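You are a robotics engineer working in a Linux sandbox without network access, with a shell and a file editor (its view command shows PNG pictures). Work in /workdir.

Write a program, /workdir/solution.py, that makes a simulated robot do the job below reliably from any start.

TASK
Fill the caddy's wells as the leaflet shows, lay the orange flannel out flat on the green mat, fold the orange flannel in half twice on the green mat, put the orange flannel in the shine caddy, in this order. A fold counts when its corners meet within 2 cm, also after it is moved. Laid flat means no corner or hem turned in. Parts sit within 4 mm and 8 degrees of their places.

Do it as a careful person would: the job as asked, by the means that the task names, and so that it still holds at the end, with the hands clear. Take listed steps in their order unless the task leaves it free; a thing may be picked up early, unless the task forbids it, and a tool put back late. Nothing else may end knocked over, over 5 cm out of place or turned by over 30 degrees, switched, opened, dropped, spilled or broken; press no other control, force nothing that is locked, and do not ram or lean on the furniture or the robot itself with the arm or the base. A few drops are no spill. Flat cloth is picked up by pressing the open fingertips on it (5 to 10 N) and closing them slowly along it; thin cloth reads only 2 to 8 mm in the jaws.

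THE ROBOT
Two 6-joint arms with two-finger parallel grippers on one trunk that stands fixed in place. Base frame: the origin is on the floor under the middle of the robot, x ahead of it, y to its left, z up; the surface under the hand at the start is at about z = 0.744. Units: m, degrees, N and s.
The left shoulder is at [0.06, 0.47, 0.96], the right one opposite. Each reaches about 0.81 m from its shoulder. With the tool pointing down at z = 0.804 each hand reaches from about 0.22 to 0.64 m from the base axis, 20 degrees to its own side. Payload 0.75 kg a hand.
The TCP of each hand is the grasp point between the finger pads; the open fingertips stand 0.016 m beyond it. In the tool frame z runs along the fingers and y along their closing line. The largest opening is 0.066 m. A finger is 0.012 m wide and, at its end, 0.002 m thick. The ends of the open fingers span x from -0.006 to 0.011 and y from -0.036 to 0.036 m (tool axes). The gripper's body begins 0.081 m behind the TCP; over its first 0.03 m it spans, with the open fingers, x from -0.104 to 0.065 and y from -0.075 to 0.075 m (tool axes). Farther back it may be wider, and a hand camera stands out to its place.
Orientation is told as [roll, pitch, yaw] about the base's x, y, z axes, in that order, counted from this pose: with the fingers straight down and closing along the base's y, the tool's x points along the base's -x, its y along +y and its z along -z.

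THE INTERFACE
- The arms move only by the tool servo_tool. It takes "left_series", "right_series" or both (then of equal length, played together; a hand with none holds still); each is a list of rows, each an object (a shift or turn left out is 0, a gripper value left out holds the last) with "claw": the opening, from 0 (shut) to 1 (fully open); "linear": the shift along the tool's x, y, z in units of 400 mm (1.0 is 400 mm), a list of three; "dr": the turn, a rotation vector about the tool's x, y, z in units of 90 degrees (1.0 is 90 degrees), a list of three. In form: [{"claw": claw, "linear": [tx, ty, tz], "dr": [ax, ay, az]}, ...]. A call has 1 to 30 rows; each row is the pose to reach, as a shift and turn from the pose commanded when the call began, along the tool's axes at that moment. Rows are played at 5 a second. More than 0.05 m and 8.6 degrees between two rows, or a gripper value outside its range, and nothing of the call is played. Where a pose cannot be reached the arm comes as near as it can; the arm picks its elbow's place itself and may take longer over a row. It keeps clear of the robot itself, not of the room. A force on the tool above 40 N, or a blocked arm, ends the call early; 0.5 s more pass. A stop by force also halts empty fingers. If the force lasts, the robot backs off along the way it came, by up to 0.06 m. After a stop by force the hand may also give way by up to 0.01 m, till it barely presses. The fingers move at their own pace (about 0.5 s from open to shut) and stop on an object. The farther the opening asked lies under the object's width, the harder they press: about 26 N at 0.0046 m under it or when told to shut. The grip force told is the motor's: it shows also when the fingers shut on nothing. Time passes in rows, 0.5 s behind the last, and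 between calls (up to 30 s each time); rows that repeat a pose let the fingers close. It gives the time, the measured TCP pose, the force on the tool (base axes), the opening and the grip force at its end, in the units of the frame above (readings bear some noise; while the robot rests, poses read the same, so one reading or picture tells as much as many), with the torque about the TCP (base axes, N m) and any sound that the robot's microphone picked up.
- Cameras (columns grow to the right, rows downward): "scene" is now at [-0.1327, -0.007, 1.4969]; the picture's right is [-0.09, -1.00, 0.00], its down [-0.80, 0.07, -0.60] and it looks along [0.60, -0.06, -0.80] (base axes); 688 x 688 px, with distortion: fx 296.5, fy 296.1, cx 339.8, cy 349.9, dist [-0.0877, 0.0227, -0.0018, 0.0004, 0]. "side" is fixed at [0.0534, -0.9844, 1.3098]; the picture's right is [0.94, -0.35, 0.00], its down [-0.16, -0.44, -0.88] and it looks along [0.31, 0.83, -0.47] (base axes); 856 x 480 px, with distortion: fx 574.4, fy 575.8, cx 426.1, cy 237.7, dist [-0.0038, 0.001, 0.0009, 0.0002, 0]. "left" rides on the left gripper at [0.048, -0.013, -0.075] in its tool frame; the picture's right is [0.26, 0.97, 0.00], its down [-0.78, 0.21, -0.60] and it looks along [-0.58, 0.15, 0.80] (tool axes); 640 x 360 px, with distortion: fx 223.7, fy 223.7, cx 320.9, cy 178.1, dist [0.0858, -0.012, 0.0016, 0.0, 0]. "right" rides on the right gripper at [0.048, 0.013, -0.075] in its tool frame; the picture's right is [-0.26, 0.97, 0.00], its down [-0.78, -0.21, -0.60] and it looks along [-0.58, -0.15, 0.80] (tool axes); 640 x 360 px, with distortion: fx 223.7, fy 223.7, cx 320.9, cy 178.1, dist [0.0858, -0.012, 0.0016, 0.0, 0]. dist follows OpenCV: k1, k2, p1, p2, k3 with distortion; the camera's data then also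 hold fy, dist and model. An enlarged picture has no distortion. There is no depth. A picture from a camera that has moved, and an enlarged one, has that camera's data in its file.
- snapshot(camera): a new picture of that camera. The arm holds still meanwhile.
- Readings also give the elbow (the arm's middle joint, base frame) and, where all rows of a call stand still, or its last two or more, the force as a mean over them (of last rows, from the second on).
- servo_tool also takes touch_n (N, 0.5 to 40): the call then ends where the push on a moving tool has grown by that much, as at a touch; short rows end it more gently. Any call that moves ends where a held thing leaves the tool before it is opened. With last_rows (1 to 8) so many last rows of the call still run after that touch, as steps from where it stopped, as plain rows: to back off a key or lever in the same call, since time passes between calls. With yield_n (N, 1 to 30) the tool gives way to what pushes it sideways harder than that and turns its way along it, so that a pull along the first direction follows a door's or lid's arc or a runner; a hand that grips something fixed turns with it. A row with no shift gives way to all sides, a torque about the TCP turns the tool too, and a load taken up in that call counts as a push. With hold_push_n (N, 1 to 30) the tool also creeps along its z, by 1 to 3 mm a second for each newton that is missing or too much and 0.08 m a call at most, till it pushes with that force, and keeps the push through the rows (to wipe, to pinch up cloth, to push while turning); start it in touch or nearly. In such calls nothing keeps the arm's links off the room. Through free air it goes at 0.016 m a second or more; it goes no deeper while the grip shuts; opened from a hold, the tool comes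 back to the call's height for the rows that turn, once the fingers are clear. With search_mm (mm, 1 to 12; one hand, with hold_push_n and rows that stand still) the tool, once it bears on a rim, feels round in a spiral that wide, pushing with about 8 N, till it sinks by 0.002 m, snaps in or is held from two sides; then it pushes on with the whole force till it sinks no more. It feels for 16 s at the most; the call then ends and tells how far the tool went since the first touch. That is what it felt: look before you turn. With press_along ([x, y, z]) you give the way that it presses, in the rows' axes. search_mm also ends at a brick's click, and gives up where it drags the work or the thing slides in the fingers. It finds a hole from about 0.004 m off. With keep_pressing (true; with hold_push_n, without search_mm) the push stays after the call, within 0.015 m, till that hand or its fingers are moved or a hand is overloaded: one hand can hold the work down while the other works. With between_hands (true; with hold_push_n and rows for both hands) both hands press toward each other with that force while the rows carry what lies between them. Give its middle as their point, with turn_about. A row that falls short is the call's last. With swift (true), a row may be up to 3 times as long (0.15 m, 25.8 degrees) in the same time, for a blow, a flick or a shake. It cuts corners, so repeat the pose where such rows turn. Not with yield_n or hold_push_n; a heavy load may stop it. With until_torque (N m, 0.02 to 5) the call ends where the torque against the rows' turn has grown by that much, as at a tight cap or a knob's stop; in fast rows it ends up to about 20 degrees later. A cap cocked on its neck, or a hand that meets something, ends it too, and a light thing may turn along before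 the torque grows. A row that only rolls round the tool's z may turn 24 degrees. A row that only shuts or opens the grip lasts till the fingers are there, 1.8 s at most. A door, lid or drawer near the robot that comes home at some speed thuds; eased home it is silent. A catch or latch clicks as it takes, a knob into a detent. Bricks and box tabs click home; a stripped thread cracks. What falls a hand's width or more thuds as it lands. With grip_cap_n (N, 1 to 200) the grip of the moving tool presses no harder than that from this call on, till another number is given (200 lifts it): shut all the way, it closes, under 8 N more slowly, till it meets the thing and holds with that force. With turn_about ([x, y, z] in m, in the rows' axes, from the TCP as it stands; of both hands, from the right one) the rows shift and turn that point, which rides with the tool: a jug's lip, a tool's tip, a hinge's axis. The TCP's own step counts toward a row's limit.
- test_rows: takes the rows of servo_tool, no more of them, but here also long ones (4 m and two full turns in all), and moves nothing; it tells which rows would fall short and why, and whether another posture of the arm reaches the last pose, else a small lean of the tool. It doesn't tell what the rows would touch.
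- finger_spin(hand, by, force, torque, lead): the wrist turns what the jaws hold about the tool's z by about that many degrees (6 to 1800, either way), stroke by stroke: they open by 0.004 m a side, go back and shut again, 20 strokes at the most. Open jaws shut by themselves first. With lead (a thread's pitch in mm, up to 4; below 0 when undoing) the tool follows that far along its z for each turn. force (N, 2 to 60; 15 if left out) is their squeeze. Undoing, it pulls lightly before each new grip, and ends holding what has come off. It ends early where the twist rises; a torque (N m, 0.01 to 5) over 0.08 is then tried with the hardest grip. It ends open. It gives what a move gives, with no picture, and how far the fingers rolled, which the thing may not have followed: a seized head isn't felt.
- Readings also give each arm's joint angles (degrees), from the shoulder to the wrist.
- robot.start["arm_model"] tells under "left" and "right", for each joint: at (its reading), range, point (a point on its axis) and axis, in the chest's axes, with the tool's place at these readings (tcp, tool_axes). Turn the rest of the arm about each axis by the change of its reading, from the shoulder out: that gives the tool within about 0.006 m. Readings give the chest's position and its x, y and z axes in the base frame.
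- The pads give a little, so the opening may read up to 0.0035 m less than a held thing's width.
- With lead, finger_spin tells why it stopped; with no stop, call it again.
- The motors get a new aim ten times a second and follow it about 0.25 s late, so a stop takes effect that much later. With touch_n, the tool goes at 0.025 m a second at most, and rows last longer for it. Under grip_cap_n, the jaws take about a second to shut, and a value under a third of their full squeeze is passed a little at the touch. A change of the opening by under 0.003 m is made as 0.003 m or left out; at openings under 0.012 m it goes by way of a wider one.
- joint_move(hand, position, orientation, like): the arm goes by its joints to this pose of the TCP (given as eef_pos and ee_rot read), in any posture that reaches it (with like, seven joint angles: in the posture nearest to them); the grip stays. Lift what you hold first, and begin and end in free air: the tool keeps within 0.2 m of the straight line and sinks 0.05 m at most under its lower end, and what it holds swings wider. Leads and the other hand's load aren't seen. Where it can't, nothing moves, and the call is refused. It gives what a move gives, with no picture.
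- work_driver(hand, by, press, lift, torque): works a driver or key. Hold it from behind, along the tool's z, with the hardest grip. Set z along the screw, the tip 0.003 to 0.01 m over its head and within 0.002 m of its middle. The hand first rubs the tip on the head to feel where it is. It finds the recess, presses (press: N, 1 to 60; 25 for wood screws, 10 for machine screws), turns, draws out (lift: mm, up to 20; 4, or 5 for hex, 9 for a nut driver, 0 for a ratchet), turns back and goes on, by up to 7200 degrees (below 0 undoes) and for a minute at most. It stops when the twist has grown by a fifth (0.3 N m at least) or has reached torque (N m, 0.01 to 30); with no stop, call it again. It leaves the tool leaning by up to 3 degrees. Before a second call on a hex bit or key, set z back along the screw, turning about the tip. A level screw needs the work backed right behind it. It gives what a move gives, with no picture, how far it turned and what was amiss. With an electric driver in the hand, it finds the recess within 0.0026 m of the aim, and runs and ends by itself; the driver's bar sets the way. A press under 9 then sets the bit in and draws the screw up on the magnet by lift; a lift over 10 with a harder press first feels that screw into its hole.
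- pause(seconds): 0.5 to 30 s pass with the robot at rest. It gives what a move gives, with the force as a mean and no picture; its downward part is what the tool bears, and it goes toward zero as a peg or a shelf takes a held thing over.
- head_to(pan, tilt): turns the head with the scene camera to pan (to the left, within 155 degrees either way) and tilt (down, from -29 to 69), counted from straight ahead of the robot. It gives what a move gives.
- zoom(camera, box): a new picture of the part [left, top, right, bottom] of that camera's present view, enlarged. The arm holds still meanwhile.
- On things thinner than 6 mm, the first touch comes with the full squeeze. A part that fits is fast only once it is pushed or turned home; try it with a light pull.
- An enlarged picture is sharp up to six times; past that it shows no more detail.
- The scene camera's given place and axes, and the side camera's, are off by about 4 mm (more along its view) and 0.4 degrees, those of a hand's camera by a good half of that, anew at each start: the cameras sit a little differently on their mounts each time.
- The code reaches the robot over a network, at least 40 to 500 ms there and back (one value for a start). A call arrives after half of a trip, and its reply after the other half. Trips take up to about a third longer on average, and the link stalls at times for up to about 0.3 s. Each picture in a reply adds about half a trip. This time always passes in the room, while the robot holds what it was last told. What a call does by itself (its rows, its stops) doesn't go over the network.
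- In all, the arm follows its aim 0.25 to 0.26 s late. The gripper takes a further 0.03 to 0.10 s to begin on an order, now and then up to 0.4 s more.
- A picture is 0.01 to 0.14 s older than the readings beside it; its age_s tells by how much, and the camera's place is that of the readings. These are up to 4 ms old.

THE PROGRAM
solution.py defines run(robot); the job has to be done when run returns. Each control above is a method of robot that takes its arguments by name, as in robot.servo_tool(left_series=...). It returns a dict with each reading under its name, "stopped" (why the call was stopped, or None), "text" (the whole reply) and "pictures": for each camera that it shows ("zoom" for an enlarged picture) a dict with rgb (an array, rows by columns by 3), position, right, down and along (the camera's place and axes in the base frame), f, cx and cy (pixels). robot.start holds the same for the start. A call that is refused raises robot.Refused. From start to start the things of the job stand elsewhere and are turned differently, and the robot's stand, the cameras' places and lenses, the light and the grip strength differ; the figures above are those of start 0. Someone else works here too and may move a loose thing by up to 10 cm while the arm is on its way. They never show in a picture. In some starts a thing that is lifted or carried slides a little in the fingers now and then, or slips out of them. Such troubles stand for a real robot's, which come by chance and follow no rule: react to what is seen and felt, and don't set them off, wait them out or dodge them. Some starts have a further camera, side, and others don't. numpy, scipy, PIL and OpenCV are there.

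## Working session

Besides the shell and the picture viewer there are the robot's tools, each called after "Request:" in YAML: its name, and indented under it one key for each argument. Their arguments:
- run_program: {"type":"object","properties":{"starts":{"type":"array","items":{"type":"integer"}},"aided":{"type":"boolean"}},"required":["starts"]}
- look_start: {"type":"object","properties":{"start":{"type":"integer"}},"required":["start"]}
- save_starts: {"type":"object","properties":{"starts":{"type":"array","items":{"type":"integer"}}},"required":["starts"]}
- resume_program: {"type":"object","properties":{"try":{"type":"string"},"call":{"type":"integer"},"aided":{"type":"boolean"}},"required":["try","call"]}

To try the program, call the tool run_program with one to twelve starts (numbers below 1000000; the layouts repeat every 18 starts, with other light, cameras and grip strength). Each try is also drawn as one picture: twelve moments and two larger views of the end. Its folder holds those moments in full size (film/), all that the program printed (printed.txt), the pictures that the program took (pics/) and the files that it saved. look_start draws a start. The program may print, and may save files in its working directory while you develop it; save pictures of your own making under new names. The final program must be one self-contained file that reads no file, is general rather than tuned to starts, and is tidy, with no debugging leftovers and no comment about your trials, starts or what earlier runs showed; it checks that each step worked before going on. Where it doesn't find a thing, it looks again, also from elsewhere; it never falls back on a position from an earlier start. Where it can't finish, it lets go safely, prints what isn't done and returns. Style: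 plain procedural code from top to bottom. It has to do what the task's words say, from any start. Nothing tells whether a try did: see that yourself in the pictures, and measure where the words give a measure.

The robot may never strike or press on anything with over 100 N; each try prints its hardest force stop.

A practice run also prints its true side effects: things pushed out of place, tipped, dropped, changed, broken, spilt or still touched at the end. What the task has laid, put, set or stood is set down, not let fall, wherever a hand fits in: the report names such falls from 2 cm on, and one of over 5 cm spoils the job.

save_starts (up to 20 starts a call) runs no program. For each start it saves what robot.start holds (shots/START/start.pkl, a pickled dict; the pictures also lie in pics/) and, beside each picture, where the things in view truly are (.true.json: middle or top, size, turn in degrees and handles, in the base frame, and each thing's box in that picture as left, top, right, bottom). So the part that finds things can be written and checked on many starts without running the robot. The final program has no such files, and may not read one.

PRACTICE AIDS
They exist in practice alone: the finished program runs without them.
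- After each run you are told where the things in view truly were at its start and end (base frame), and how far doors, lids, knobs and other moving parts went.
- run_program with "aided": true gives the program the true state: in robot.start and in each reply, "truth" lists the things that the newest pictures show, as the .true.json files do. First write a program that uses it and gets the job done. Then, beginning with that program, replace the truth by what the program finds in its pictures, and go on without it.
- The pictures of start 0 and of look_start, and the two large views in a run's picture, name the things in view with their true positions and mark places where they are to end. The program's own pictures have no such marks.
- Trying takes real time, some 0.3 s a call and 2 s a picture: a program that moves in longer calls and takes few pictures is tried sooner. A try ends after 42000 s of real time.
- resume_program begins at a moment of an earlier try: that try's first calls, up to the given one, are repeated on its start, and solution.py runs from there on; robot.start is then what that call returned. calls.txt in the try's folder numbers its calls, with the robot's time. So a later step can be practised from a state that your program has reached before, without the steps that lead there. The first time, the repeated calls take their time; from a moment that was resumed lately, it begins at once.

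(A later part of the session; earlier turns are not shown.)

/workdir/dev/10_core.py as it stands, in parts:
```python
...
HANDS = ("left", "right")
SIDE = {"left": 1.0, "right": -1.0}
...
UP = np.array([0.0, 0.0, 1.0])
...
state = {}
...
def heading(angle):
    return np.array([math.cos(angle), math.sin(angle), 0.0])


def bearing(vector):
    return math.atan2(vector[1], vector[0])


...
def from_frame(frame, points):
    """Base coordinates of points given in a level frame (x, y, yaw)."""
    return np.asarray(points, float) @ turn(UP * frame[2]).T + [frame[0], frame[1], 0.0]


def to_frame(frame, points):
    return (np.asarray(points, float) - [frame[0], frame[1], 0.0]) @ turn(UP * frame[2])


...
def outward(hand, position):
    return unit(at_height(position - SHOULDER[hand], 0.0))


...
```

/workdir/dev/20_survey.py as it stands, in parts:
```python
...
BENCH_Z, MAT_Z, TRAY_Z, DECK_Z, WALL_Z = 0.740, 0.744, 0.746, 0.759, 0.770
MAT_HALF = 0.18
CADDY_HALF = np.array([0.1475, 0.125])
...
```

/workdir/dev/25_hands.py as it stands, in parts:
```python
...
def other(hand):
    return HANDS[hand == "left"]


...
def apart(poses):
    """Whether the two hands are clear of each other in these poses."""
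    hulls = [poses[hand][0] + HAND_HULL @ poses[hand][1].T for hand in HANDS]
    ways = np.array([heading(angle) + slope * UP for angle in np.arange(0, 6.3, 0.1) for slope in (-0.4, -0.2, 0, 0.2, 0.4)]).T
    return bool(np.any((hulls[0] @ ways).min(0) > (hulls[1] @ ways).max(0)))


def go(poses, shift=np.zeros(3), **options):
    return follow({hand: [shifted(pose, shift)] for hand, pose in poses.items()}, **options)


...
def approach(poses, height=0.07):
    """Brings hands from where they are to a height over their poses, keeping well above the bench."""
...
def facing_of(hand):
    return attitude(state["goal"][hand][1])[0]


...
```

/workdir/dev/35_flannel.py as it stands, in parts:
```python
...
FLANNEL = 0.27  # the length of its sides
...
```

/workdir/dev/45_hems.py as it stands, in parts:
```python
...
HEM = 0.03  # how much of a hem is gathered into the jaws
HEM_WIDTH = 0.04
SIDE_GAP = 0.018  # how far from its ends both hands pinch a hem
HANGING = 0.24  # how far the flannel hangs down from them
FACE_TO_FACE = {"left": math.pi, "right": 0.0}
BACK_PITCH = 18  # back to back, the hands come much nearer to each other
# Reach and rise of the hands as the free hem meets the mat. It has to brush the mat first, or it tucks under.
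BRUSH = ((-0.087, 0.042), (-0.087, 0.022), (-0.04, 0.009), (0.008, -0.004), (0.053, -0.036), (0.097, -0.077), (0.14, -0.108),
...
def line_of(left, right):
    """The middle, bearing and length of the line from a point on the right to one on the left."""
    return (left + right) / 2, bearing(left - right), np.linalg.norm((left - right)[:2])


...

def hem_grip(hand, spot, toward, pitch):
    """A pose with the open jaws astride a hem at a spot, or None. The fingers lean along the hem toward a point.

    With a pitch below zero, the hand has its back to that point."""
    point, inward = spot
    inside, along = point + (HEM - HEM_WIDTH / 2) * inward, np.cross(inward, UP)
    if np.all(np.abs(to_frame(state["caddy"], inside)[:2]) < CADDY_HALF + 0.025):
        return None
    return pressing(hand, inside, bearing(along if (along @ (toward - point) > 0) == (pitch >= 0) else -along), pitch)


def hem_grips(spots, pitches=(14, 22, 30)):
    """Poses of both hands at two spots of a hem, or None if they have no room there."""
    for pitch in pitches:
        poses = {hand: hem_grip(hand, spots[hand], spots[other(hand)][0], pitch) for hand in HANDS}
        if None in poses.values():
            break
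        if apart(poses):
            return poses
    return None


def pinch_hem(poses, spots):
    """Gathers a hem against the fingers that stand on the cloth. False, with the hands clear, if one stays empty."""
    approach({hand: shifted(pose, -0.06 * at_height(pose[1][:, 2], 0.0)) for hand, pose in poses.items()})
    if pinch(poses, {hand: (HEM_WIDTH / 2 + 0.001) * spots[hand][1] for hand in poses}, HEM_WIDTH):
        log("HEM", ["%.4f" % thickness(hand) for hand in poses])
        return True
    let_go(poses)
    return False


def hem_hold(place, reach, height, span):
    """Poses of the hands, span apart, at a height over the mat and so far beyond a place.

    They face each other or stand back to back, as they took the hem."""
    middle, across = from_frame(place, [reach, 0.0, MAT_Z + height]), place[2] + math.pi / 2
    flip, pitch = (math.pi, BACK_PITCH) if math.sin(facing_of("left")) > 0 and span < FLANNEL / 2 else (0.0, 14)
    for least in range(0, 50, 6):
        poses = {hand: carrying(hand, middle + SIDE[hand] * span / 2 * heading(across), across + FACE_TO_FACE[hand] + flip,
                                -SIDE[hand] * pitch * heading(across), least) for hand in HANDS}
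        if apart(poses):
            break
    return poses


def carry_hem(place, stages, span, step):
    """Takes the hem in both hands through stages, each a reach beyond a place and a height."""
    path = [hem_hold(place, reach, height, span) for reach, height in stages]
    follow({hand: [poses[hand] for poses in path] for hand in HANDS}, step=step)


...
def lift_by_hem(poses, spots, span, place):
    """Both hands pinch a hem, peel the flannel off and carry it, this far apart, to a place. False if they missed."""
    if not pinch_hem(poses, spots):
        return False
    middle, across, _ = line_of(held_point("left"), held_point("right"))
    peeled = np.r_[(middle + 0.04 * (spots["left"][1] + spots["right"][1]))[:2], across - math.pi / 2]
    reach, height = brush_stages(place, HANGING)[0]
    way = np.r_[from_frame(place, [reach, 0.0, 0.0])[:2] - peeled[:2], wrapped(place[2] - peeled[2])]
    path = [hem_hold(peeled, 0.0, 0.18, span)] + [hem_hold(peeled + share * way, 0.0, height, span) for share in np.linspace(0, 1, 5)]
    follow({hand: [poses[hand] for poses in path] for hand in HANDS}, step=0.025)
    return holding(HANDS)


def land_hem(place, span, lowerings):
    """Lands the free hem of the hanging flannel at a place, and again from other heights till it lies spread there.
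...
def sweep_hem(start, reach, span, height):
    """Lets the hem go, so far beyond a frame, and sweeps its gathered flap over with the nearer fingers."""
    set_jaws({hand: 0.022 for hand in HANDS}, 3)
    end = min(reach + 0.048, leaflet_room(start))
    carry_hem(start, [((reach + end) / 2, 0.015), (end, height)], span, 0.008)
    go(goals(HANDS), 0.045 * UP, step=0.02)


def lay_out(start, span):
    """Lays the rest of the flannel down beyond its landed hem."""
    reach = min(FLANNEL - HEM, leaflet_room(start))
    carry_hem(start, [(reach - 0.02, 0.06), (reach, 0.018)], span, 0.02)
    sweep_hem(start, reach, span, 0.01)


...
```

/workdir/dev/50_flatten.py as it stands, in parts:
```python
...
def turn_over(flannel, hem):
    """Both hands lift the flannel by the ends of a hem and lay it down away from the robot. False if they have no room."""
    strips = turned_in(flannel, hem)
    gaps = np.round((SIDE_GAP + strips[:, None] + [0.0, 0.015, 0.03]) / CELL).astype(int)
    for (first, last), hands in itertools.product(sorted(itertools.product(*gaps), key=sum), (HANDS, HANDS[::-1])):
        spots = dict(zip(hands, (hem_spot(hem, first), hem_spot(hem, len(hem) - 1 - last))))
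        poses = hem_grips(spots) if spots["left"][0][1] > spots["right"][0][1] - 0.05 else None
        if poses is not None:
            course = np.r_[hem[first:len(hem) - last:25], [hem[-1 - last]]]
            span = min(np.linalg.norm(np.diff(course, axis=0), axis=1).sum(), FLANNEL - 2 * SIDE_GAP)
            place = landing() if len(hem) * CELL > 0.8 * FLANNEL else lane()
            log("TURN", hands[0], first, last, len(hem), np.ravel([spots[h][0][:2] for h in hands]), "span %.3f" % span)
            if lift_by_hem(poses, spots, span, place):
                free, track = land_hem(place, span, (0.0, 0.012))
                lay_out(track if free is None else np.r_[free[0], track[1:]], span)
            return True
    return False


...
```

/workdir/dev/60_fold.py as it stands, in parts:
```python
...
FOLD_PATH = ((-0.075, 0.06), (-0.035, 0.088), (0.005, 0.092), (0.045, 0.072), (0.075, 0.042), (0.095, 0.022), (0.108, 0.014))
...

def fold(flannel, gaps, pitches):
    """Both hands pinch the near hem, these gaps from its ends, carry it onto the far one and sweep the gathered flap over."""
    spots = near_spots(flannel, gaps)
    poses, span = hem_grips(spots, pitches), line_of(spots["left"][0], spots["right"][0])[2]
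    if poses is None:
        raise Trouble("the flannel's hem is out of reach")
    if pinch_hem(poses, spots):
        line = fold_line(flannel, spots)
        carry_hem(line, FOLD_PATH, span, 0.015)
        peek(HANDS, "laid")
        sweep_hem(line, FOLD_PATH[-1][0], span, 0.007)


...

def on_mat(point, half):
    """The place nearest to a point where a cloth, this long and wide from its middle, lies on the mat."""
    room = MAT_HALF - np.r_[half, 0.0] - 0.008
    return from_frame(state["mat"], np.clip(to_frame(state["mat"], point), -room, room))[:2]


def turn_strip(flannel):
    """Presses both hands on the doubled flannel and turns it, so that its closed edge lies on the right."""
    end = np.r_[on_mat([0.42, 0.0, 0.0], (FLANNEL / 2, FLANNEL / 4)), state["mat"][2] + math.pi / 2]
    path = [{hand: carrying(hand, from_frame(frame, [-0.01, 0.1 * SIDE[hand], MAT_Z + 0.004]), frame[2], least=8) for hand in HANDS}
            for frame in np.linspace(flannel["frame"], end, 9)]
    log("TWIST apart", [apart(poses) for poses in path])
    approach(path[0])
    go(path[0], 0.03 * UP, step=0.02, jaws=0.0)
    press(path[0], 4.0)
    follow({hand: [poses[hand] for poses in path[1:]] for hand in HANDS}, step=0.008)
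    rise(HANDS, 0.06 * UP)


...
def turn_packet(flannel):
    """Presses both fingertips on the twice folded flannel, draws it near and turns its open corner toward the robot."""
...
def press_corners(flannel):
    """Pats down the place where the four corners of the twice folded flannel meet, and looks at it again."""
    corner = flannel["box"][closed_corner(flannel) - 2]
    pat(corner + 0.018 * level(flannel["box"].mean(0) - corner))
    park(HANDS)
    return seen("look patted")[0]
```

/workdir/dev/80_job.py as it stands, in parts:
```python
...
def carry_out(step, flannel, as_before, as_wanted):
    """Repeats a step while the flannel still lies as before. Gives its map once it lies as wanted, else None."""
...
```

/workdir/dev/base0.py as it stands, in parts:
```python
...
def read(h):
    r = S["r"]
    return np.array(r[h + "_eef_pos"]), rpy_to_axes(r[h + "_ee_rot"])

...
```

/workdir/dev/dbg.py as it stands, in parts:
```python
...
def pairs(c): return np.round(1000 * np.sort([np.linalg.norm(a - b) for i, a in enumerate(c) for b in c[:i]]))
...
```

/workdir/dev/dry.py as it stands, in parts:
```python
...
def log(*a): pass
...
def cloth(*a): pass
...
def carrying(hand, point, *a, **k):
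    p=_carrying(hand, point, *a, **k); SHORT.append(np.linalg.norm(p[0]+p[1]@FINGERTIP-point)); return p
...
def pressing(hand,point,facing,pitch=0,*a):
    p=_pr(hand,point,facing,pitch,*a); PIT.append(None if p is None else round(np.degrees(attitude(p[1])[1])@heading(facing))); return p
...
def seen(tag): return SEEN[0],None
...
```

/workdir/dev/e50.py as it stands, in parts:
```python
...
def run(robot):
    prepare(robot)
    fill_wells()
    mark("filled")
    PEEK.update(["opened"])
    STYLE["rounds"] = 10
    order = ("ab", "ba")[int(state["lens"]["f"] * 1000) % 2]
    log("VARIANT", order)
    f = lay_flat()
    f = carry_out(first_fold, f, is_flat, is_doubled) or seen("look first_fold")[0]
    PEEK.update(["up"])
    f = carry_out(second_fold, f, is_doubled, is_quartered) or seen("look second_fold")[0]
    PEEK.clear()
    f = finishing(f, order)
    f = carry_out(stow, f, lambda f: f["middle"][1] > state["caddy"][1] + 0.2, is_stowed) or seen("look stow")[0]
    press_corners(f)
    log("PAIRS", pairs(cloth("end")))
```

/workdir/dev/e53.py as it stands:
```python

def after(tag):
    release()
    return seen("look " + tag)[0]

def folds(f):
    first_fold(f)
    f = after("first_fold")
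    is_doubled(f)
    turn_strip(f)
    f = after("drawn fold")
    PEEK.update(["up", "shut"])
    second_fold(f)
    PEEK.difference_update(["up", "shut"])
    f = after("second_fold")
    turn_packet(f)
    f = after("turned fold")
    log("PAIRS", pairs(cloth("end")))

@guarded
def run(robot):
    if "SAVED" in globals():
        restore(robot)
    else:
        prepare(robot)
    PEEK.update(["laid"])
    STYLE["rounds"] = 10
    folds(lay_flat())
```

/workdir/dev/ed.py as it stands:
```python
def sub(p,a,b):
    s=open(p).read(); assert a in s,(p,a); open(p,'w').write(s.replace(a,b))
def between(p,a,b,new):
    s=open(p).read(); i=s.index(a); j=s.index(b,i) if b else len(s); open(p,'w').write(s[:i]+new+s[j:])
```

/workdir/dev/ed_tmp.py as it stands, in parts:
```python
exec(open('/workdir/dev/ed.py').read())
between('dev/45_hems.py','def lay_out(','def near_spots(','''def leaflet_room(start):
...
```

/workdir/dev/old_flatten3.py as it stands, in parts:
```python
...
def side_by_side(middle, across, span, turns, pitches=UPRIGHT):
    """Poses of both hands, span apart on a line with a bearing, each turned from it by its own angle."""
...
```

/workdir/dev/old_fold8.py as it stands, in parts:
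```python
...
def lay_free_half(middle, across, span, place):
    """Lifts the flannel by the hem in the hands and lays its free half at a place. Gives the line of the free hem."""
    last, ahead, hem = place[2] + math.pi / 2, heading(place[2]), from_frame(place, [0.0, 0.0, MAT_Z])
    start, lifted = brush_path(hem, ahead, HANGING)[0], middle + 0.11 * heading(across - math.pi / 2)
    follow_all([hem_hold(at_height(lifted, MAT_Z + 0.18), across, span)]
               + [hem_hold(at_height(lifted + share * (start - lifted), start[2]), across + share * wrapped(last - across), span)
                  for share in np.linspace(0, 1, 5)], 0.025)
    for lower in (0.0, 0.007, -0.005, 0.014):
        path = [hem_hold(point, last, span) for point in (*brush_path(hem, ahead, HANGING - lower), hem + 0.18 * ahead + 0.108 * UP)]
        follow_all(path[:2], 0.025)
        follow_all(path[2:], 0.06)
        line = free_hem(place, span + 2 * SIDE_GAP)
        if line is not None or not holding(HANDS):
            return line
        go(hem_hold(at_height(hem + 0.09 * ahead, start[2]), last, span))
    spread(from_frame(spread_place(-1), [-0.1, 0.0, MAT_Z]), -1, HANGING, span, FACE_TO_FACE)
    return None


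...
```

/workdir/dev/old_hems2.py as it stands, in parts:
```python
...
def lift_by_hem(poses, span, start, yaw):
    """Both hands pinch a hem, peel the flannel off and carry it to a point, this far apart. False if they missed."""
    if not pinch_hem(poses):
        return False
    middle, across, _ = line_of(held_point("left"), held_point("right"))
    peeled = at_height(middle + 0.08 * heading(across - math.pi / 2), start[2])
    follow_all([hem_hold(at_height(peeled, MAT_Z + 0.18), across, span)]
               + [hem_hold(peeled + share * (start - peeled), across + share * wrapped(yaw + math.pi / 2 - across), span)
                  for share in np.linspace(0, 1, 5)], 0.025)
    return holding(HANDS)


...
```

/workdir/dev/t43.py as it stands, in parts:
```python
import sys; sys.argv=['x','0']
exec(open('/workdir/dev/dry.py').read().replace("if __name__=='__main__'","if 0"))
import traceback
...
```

View /workdir/pics/m.png

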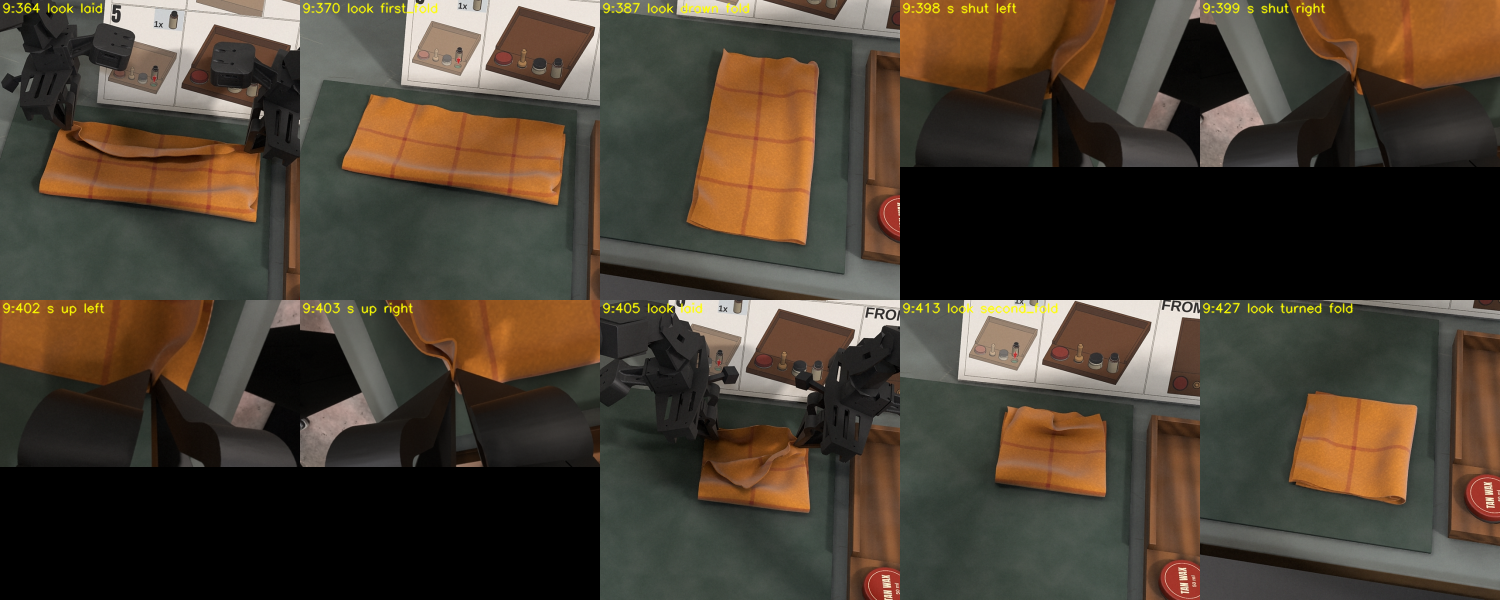

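```bash
cd /workdir
cat > /tmp/p.py <<'E'
exec(open('/workdir/dev/ed.py').read())
p='/workdir/dev/45_hems.py'
between(p,'def hem_grip(hand','def pinch_hem','''def hem_grip(hand, spot, toward, pitch):
    """A pose with the open jaws astride a hem at a spot, or None. The fingers lean along the hem toward a point.

    With a pitch below zero, the hand has its back to that point, and is rolled to stand on two layers."""
    point, inward = spot
    inside, along = point + (HEM - HEM_WIDTH / 2) * inward, np.cross(inward, UP)
    if np.all(np.abs(to_frame(state["caddy"], inside)[:2]) < CADDY_HALF + 0.025):
        return None
    facing = bearing(along if (along @ (toward - point) > 0) == (pitch >= 0) else -along)
    return pressing(hand, inside, facing, pitch, 3.5 * (pitch < 0) * inward)


def hem_grips(spots, pitches=(14, 22, 30)):
    """Poses of both hands at two spots of a hem, or None if they have no room there."""
    for pitch in pitches:
        poses = {hand: hem_grip(hand, spots[hand], spots[other(hand)][0], pitch) for hand in HANDS}
        if None in poses.values():
            break
        if apart(poses):
            return poses
    return None


''')
between(p,'def hem_hold','def carry_hem','''def hem_hold(place, reach, height, span):
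    """Poses of the hands, span apart, at a height over the mat and so far beyond a place.

    They face each other or stand back to back, as they took the hem."""
    middle, across = from_frame(place, [reach, 0.0, MAT_Z + height]), place[2] + math.pi / 2
    flip, pitch = (math.pi, BACK_PITCH) if math.sin(facing_of("left")) > 0 and span < FLANNEL / 2 else (0.0, 14)
    return side_by_side({hand: (middle + SIDE[hand] * span / 2 * heading(across), across + FACE_TO_FACE[hand] + flip,
                                -SIDE[hand] * pitch * heading(across)) for hand in HANDS})


''')
p='/workdir/dev/25_hands.py'
sub(p,'def go(poses','''def side_by_side(wanted):
    """Poses of both hands, each for a point, a facing and a tilt. They lean outward till they are clear of each other."""
    for least in range(0, 50, 6):
        poses = {hand: carrying(hand, *wanted[hand], least) for hand in HANDS}
        if apart(poses):
            break
    return poses


def go(poses''')
p='/workdir/dev/60_fold.py'
between(p,'def on_mat','    approach(path[0])','''def on_mat(point, half):
    """The place nearest to a point where a cloth, this long and wide from its middle, lies on the mat."""
    room = MAT_HALF - np.r_[half, 0.0]
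    return from_frame(state["mat"], np.clip(to_frame(state["mat"], point), 0.012 - room, room - 0.003))[:2]


def turn_strip(flannel):
    """Presses both hands on the doubled flannel and turns it, so that its closed edge lies on the right."""
    end = np.r_[on_mat([0.425, 0.0, 0.0], (FLANNEL / 2, FLANNEL / 4)), state["mat"][2] + math.pi / 2]
    path = [side_by_side({hand: (from_frame(frame, [-0.01, 0.1 * SIDE[hand], MAT_Z + 0.004]), frame[2],
                                 8 * outward(hand, np.r_[frame[:2], 0.0])) for hand in HANDS})
            for frame in np.linspace(flannel["frame"], end, 9)]
''')
sub('/workdir/dev/dry.py','on_mat([0.42,','on_mat([0.425,')
E
python3 /tmp/p.py; python3 dev/dry.py 0 tw f2 stow| cut -c1-200; python3 dev/dry.py 3 tw f2 | cut -c1-200;  python3 dev/dry.py 5 tw f2 | cut -c1-200
```

```text
tw  0 []  l q2< 73 q4   -1..  2 q5  53.. 89 q6 -154..  0 j  7 x0.246 r q2< 73 q4   -0..  2 q5  42.. 89 q6  -48.. 31 j  5 x0.278 short 0 clash 0
tw  1 []  l q2< 73 q4   -1..  2 q5  40.. 89 q6 -150..  0 j  7 x0.265 r q2< 74 q4   -0..  2 q5  43.. 89 q6  -50.. 28 j  5 x0.278 short 0 clash 0
tw  5 []  l q2< 61 q4   -1..  2 q5  44.. 89 q6 -153..  0 j  6 x0.253 r q2< 73 q4   -0..  2 q5  48.. 89 q6  -47.. 42 j  7 x0.278 short 0 clash 0
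tw 14 []  l q2< 56 q4   -2..  2 q5  40.. 89 q6 -157..  0 j  6 x0.232 r q2< 73 q4   -0..  2 q5  53.. 89 q6  -44.. 46 j  5 x0.278 short 0 clash 0
tw 16 []  l q2< 71 q4   -1..  2 q5  43.. 89 q6 -150..  0 j  8 x0.273 r q2< 74 q4   -0..  2 q5  35.. 89 q6  -49.. 38 j  7 x0.278 short 0 clash 0
f2  0 [-18, -18]  l q2< 73 q4  -23..  0 q5  28.. 89 q6 -140..  0 j 10 x0.278 r q2< 69 q4   -0.. 31 q5  23.. 89 q6   -0..132 j  9 x0.278 short 8 clash 0
f2  1 [-18, -18]  l q2< 74 q4  -37..  0 q5  27.. 89 q6 -136..  0 j 10 x0.278 r q2< 73 q4   -0.. 29 q5  26.. 89 q6   -0..128 j  9 x0.278 short 10 clash 0
f2  5 [-18, -18]  l q2< 73 q4  -24..  0 q5  25.. 89 q6 -137..  0 j 10 x0.278 r q2< 73 q4   -0.. 22 q5  25.. 89 q6   -0..136 j 10 x0.278 short 0 clash 0
f2 14 [-18, -18]  l q2< 65 q4  -52..  0 q5  20.. 89 q6 -143..  0 j 15 x0.259 r q2< 64 q4   -0.. 53 q5  20.. 89 q6   -0..142 j 15 x0.259 short 8 clash 0
f2 16 [-18, -18]  l q2< 73 q4  -30..  0 q5  29.. 89 q6 -132..  0 j  9 x0.278 r q2< 74 q4   -0.. 32 q5  28.. 89 q6   -0..132 j  9 x0.278 short 9 clash 0
stow  0 [0, 0]  r q2< 59 q4   -0..  4 q5  40.. 89 q6  -20..  3 j  8 x0.264 short 0 clash 0
stow  1 [0, 0]  r q2< 64 q4   -0..  4 q5  54.. 89 q6  -18..  0 j  9 x0.278 short 0 clash 0
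stow  5 [0, 0]  l q2< 56 q4   -0..  0 q5  56.. 89 q6   -0..  0 j  6 x0.271 r q2< 71 q4   -0..  3 q5  49.. 89 q6   -1.. 24 j  6 x0.278 short 0 clash 0
stow 14 [0, 0]  l q2< 56 q4   -0..  0 q5  56.. 89 q6   -0..  0 j  6 x0.271 r q2< 67 q4   -0..  3 q5  37.. 89 q6   -1.. 31 j  6 x0.278 short 0 clash 0
stow 16 [0, 0]  r q2< 71 q4   -0..  3 q5  55.. 89 q6   -7.. 16 j 12 x0.278 short 0 clash 0
tw  0 []  l q2< 74 q4   -0..  3 q5  48.. 90 q6 -153..  1 j  6 x0.228 r q2< 74 q4   -6.. -3 q5  42.. 89 q6  -47.. 32 j  5 x0.273 short 0 clash 0
tw  1 []  l q2< 75 q4   -1..  2 q5  32.. 90 q6 -150..  1 j  6 x0.248 r q2< 73 q4   -6.. -3 q5  42.. 89 q6  -50.. 29 j  5 x0.273 short 0 clash 0
tw  5 []  l q2< 65 q4   -0..  3 q5  45.. 90 q6 -152..  1 j  6 x0.236 r q2< 74 q4   -6.. -3 q5  48.. 89 q6  -46.. 43 j  7 x0.273 short 0 clash 0
tw 14 []  l q2< 62 q4   -4..  3 q5  40.. 90 q6 -151..  1 j  7 x0.213 r q2< 73 q4   -6.. -3 q5  52.. 89 q6  -43.. 47 j  5 x0.273 short 0 clash 0
tw 16 []  l q2< 73 q4   -0..  3 q5  44.. 90 q6 -149..  1 j  7 x0.256 r q2< 74 q4   -6.. -3 q5  34.. 89 q6  -48.. 38 j  7 x0.273 short 0 clash 0
f2  0 [-18, -18]  l q2< 74 q4  -29..  1 q5  29.. 90 q6 -140..  1 j 10 x0.265 r q2< 70 q4   -6.. 26 q5  22.. 89 q6    0..133 j  9 x0.273 short 8 clash 0
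f2  1 [-18, -18]  l q2< 75 q4  -45..  1 q5  23.. 90 q6 -135..  1 j  9 x0.291 r q2< 73 q4   -6.. 23 q5  26.. 89 q6    0..128 j  9 x0.273 short 29 clash 0
f2  5 [-18, -18]  l q2< 75 q4  -27..  1 q5  26.. 90 q6 -136..  1 j 10 x0.266 r q2< 72 q4   -6.. 18 q5  24.. 89 q6    0..137 j 10 x0.273 short 0 clash 0
ERR 50, in second_fold
    fold(flannel, (0.018, 0.014), (-BACK_PITCH, -BACK_PITCH - 6))
    ~~~~^^^^^^^^^^^^^^^^^^^^^^^^^^^^^^^^^^^^^^^^^^^^^^^^^^^^^^^^^
  File "/workdir/dev/60_fold.py", line 37, in fold
    raise Trouble("the flannel's hem is out of reach")
Trouble: the flannel's hem is out of reach

f2 14 [None, None]  short 0 clash 0
f2 16 [-18, -18]  l q2< 74 q4  -34..  1 q5  30.. 90 q6 -132..  1 j  9 x0.291 r q2< 73 q4   -6.. 25 q5  28.. 89 q6    0..132 j  9 x0.273 short 19 clash 0
tw  0 []  l q2< 74 q4   -2..  1 q5  49.. 87 q6 -154..  0 j  6 x0.255 r q2< 74 q4   -3.. -1 q5  42.. 89 q6  -46.. 33 j  5 x0.282 short 0 clash 0
tw  1 []  l q2< 74 q4   -2..  1 q5  34.. 87 q6 -151..  0 j  6 x0.275 r q2< 74 q4   -3.. -1 q5  42.. 89 q6  -48.. 31 j  5 x0.282 short 0 clash 0
tw  5 []  l q2< 63 q4   -2..  1 q5  42.. 87 q6 -153..  0 j  6 x0.263 r q2< 74 q4   -3.. -1 q5  44.. 89 q6  -45.. 44 j  7 x0.282 short 0 clash 0
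tw 14 []  l q2< 58 q4   -2..  1 q5  38.. 87 q6 -157..  0 j  6 x0.241 r q2< 74 q4   -3.. -1 q5  52.. 89 q6  -42.. 48 j  5 x0.282 short 0 clash 0
tw 16 []  l q2< 73 q4   -2..  1 q5  41.. 87 q6 -150..  0 j  8 x0.283 r q2< 74 q4   -3.. -1 q5  34.. 89 q6  -47.. 40 j  7 x0.282 short 0 clash 0
f2  0 [-18, -18]  l q2< 74 q4  -26.. -1 q5  26.. 87 q6 -140..  0 j 10 x0.283 r q2< 71 q4   -3.. 29 q5  22.. 89 q6    2..134 j  9 x0.282 short 8 clash 0
f2  1 [-18, -18]  l q2< 74 q4  -36.. -1 q5  26.. 87 q6 -136..  0 j  9 x0.283 r q2< 74 q4   -3.. 26 q5  26.. 89 q6    2..130 j  9 x0.282 short 20 clash 0
f2  5 [-18, -18]  l q2< 74 q4  -26.. -1 q5  23.. 87 q6 -137..  0 j 10 x0.283 r q2< 73 q4   -3.. 21 q5  24.. 89 q6    2..138 j 10 x0.282 short 0 clash 0
f2 14 [-18, -18]  l q2< 67 q4  -53.. -1 q5  18.. 87 q6 -143..  0 j 15 x0.267 r q2< 65 q4   -3.. 50 q5  19.. 89 q6    2..144 j 15 x0.258 short 8 clash 0
f2 16 [-18, -18]  l q2< 74 q4  -34.. -1 q5  27.. 87 q6 -132..  0 j  9 x0.283 r q2< 74 q4   -3.. 27 q5  28.. 89 q6    2..134 j  9 x0.282 short 9 clash 0
```

```bash
cd /workdir && cat > /tmp/p.py <<'E'
exec(open('/workdir/dev/ed.py').read())
p='/workdir/dev/45_hems.py'
between(p,'def hem_hold','def carry_hem','''def hem_hold(place, reach, height, hold):
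    """Poses of the hands at a height over the mat and so far beyond a place. The hold is their span and their pitch."""
    middle, across, (span, pitch) = from_frame(place, [reach, 0.0, MAT_Z + height]), place[2] + math.pi / 2, hold
    return side_by_side({hand: (middle + SIDE[hand] * span / 2 * heading(across), place[2] - SIDE[hand] * np.sign(pitch) * math.pi / 2,
                                -SIDE[hand] * abs(pitch) * heading(across)) for hand in HANDS})


''')
s=open(p).read()
i=s.index('def carry_hem'); head,tail=s[:i],s[i:]
tail=tail.replace('span','hold').replace('carry it, this far apart, to','carry it to')
head=head.replace('FACE_TO_FACE = {"left": math.pi, "right": 0.0}\nBACK_PITCH = 18  # back to back, the hands come much nearer to each other\n','FACE_TO_FACE, BACK_TO_BACK = 14, -18  # the pitch of the hands. Back to back, they come much nearer to each other\n')
head=head.replace('def hem_grips(spots, pitches=(14, 22, 30)):','def hem_grips(spots, least=FACE_TO_FACE):').replace('for pitch in pitches:','for pitch in least + np.sign(least) * np.array([0, 8, 16]):')
open(p,'w').write(head+tail)
p='/workdir/dev/50_flatten.py'
sub(p,'''span = min(np.linalg.norm(np.diff(course, axis=0), axis=1).sum(), FLANNEL - 2 * SIDE_GAP)''','''hold = min(np.linalg.norm(np.diff(course, axis=0), axis=1).sum(), FLANNEL - 2 * SIDE_GAP), FACE_TO_FACE''')
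sub(p,'"span %.3f" % span','"span %.3f" % hold[0]')
sub(p,'''            if lift_by_hem(poses, spots, span, place):
                free, track = land_hem(place, span, (0.0, 0.012))
                lay_out(track if free is None else np.r_[free[0], track[1:]], span)''','''            if lift_by_hem(poses, spots, hold, place):
                free, track = land_hem(place, hold, (0.0, 0.012))
                lay_out(track if free is None else np.r_[free[0], track[1:]], hold)''')
p='/workdir/dev/60_fold.py'
sub(p,'def fold(flannel, gaps, pitches):','def fold(flannel, gaps, pitch):')
sub(p,'poses, span = hem_grips(spots, pitches), line_of(spots["left"][0], spots["right"][0])[2]','poses, hold = hem_grips(spots, pitch), (line_of(spots["left"][0], spots["right"][0])[2], pitch)')
sub(p,'carry_hem(line, FOLD_PATH, span, 0.015)','carry_hem(line, FOLD_PATH, hold, 0.015)')
sub(p,'sweep_hem(line, FOLD_PATH[-1][0], span, 0.007)','sweep_hem(line, FOLD_PATH[-1][0], hold, 0.007)')
sub(p,'(14, 22, 30))','FACE_TO_FACE)')
sub(p,'(-BACK_PITCH, -BACK_PITCH - 6))','BACK_TO_BACK)')
sub('/workdir/dev/e53.py','''    log("PAIRS", pairs(cloth("end")))''','''    f = carry_out(stow, f, lambda f: f["middle"][1] > state["caddy"][1] + 0.2, lambda f: f["middle"][1] < state["caddy"][1] + 0.12) or seen("look stow")[0]
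    press_corners(f)
    log("PAIRS", pairs(cloth("end")))''')
sub('/workdir/dev/e53.py','PEEK.update(["up", "shut"])','PEEK.update(["up"])')
E
python3 /tmp/p.py; grep -n "span\|FACE_TO" dev/45_hems.py dev/50_flatten.py dev/60_fold.py | cut -c1-120; python3 dev/dry.py 0 f1 f2 turn| cut -c1-200 | grep -v "clash 0"; dev/build.sh dev/_cache.py dev/e53.py
```

```text
dev/45_hems.py:9:FACE_TO_FACE, BACK_TO_BACK = 14, -18  # the pitch of the hands. Back to back, they come much nearer to 
dev/45_hems.py:38:def hem_grips(spots, least=FACE_TO_FACE):
dev/45_hems.py:60:    """Poses of the hands at a height over the mat and so far beyond a place. The hold is their span a
dev/45_hems.py:61:    middle, across, (span, pitch) = from_frame(place, [reach, 0.0, MAT_Z + height]), place[2] + math.p
dev/45_hems.py:62:    return side_by_side({hand: (middle + SIDE[hand] * span / 2 * heading(across), place[2] - SIDE[hand
dev/50_flatten.py:117:            hold = min(np.linalg.norm(np.diff(course, axis=0), axis=1).sum(), FLANNEL - 2 * SIDE_G
dev/50_flatten.py:119:            log("TURN", hands[0], first, last, len(hem), np.ravel([spots[h][0][:2] for h in hands]
dev/60_fold.py:46:    fold(flannel, (0.012, 0.012), FACE_TO_FACE)
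2436 solution.py
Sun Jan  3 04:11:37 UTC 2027
```

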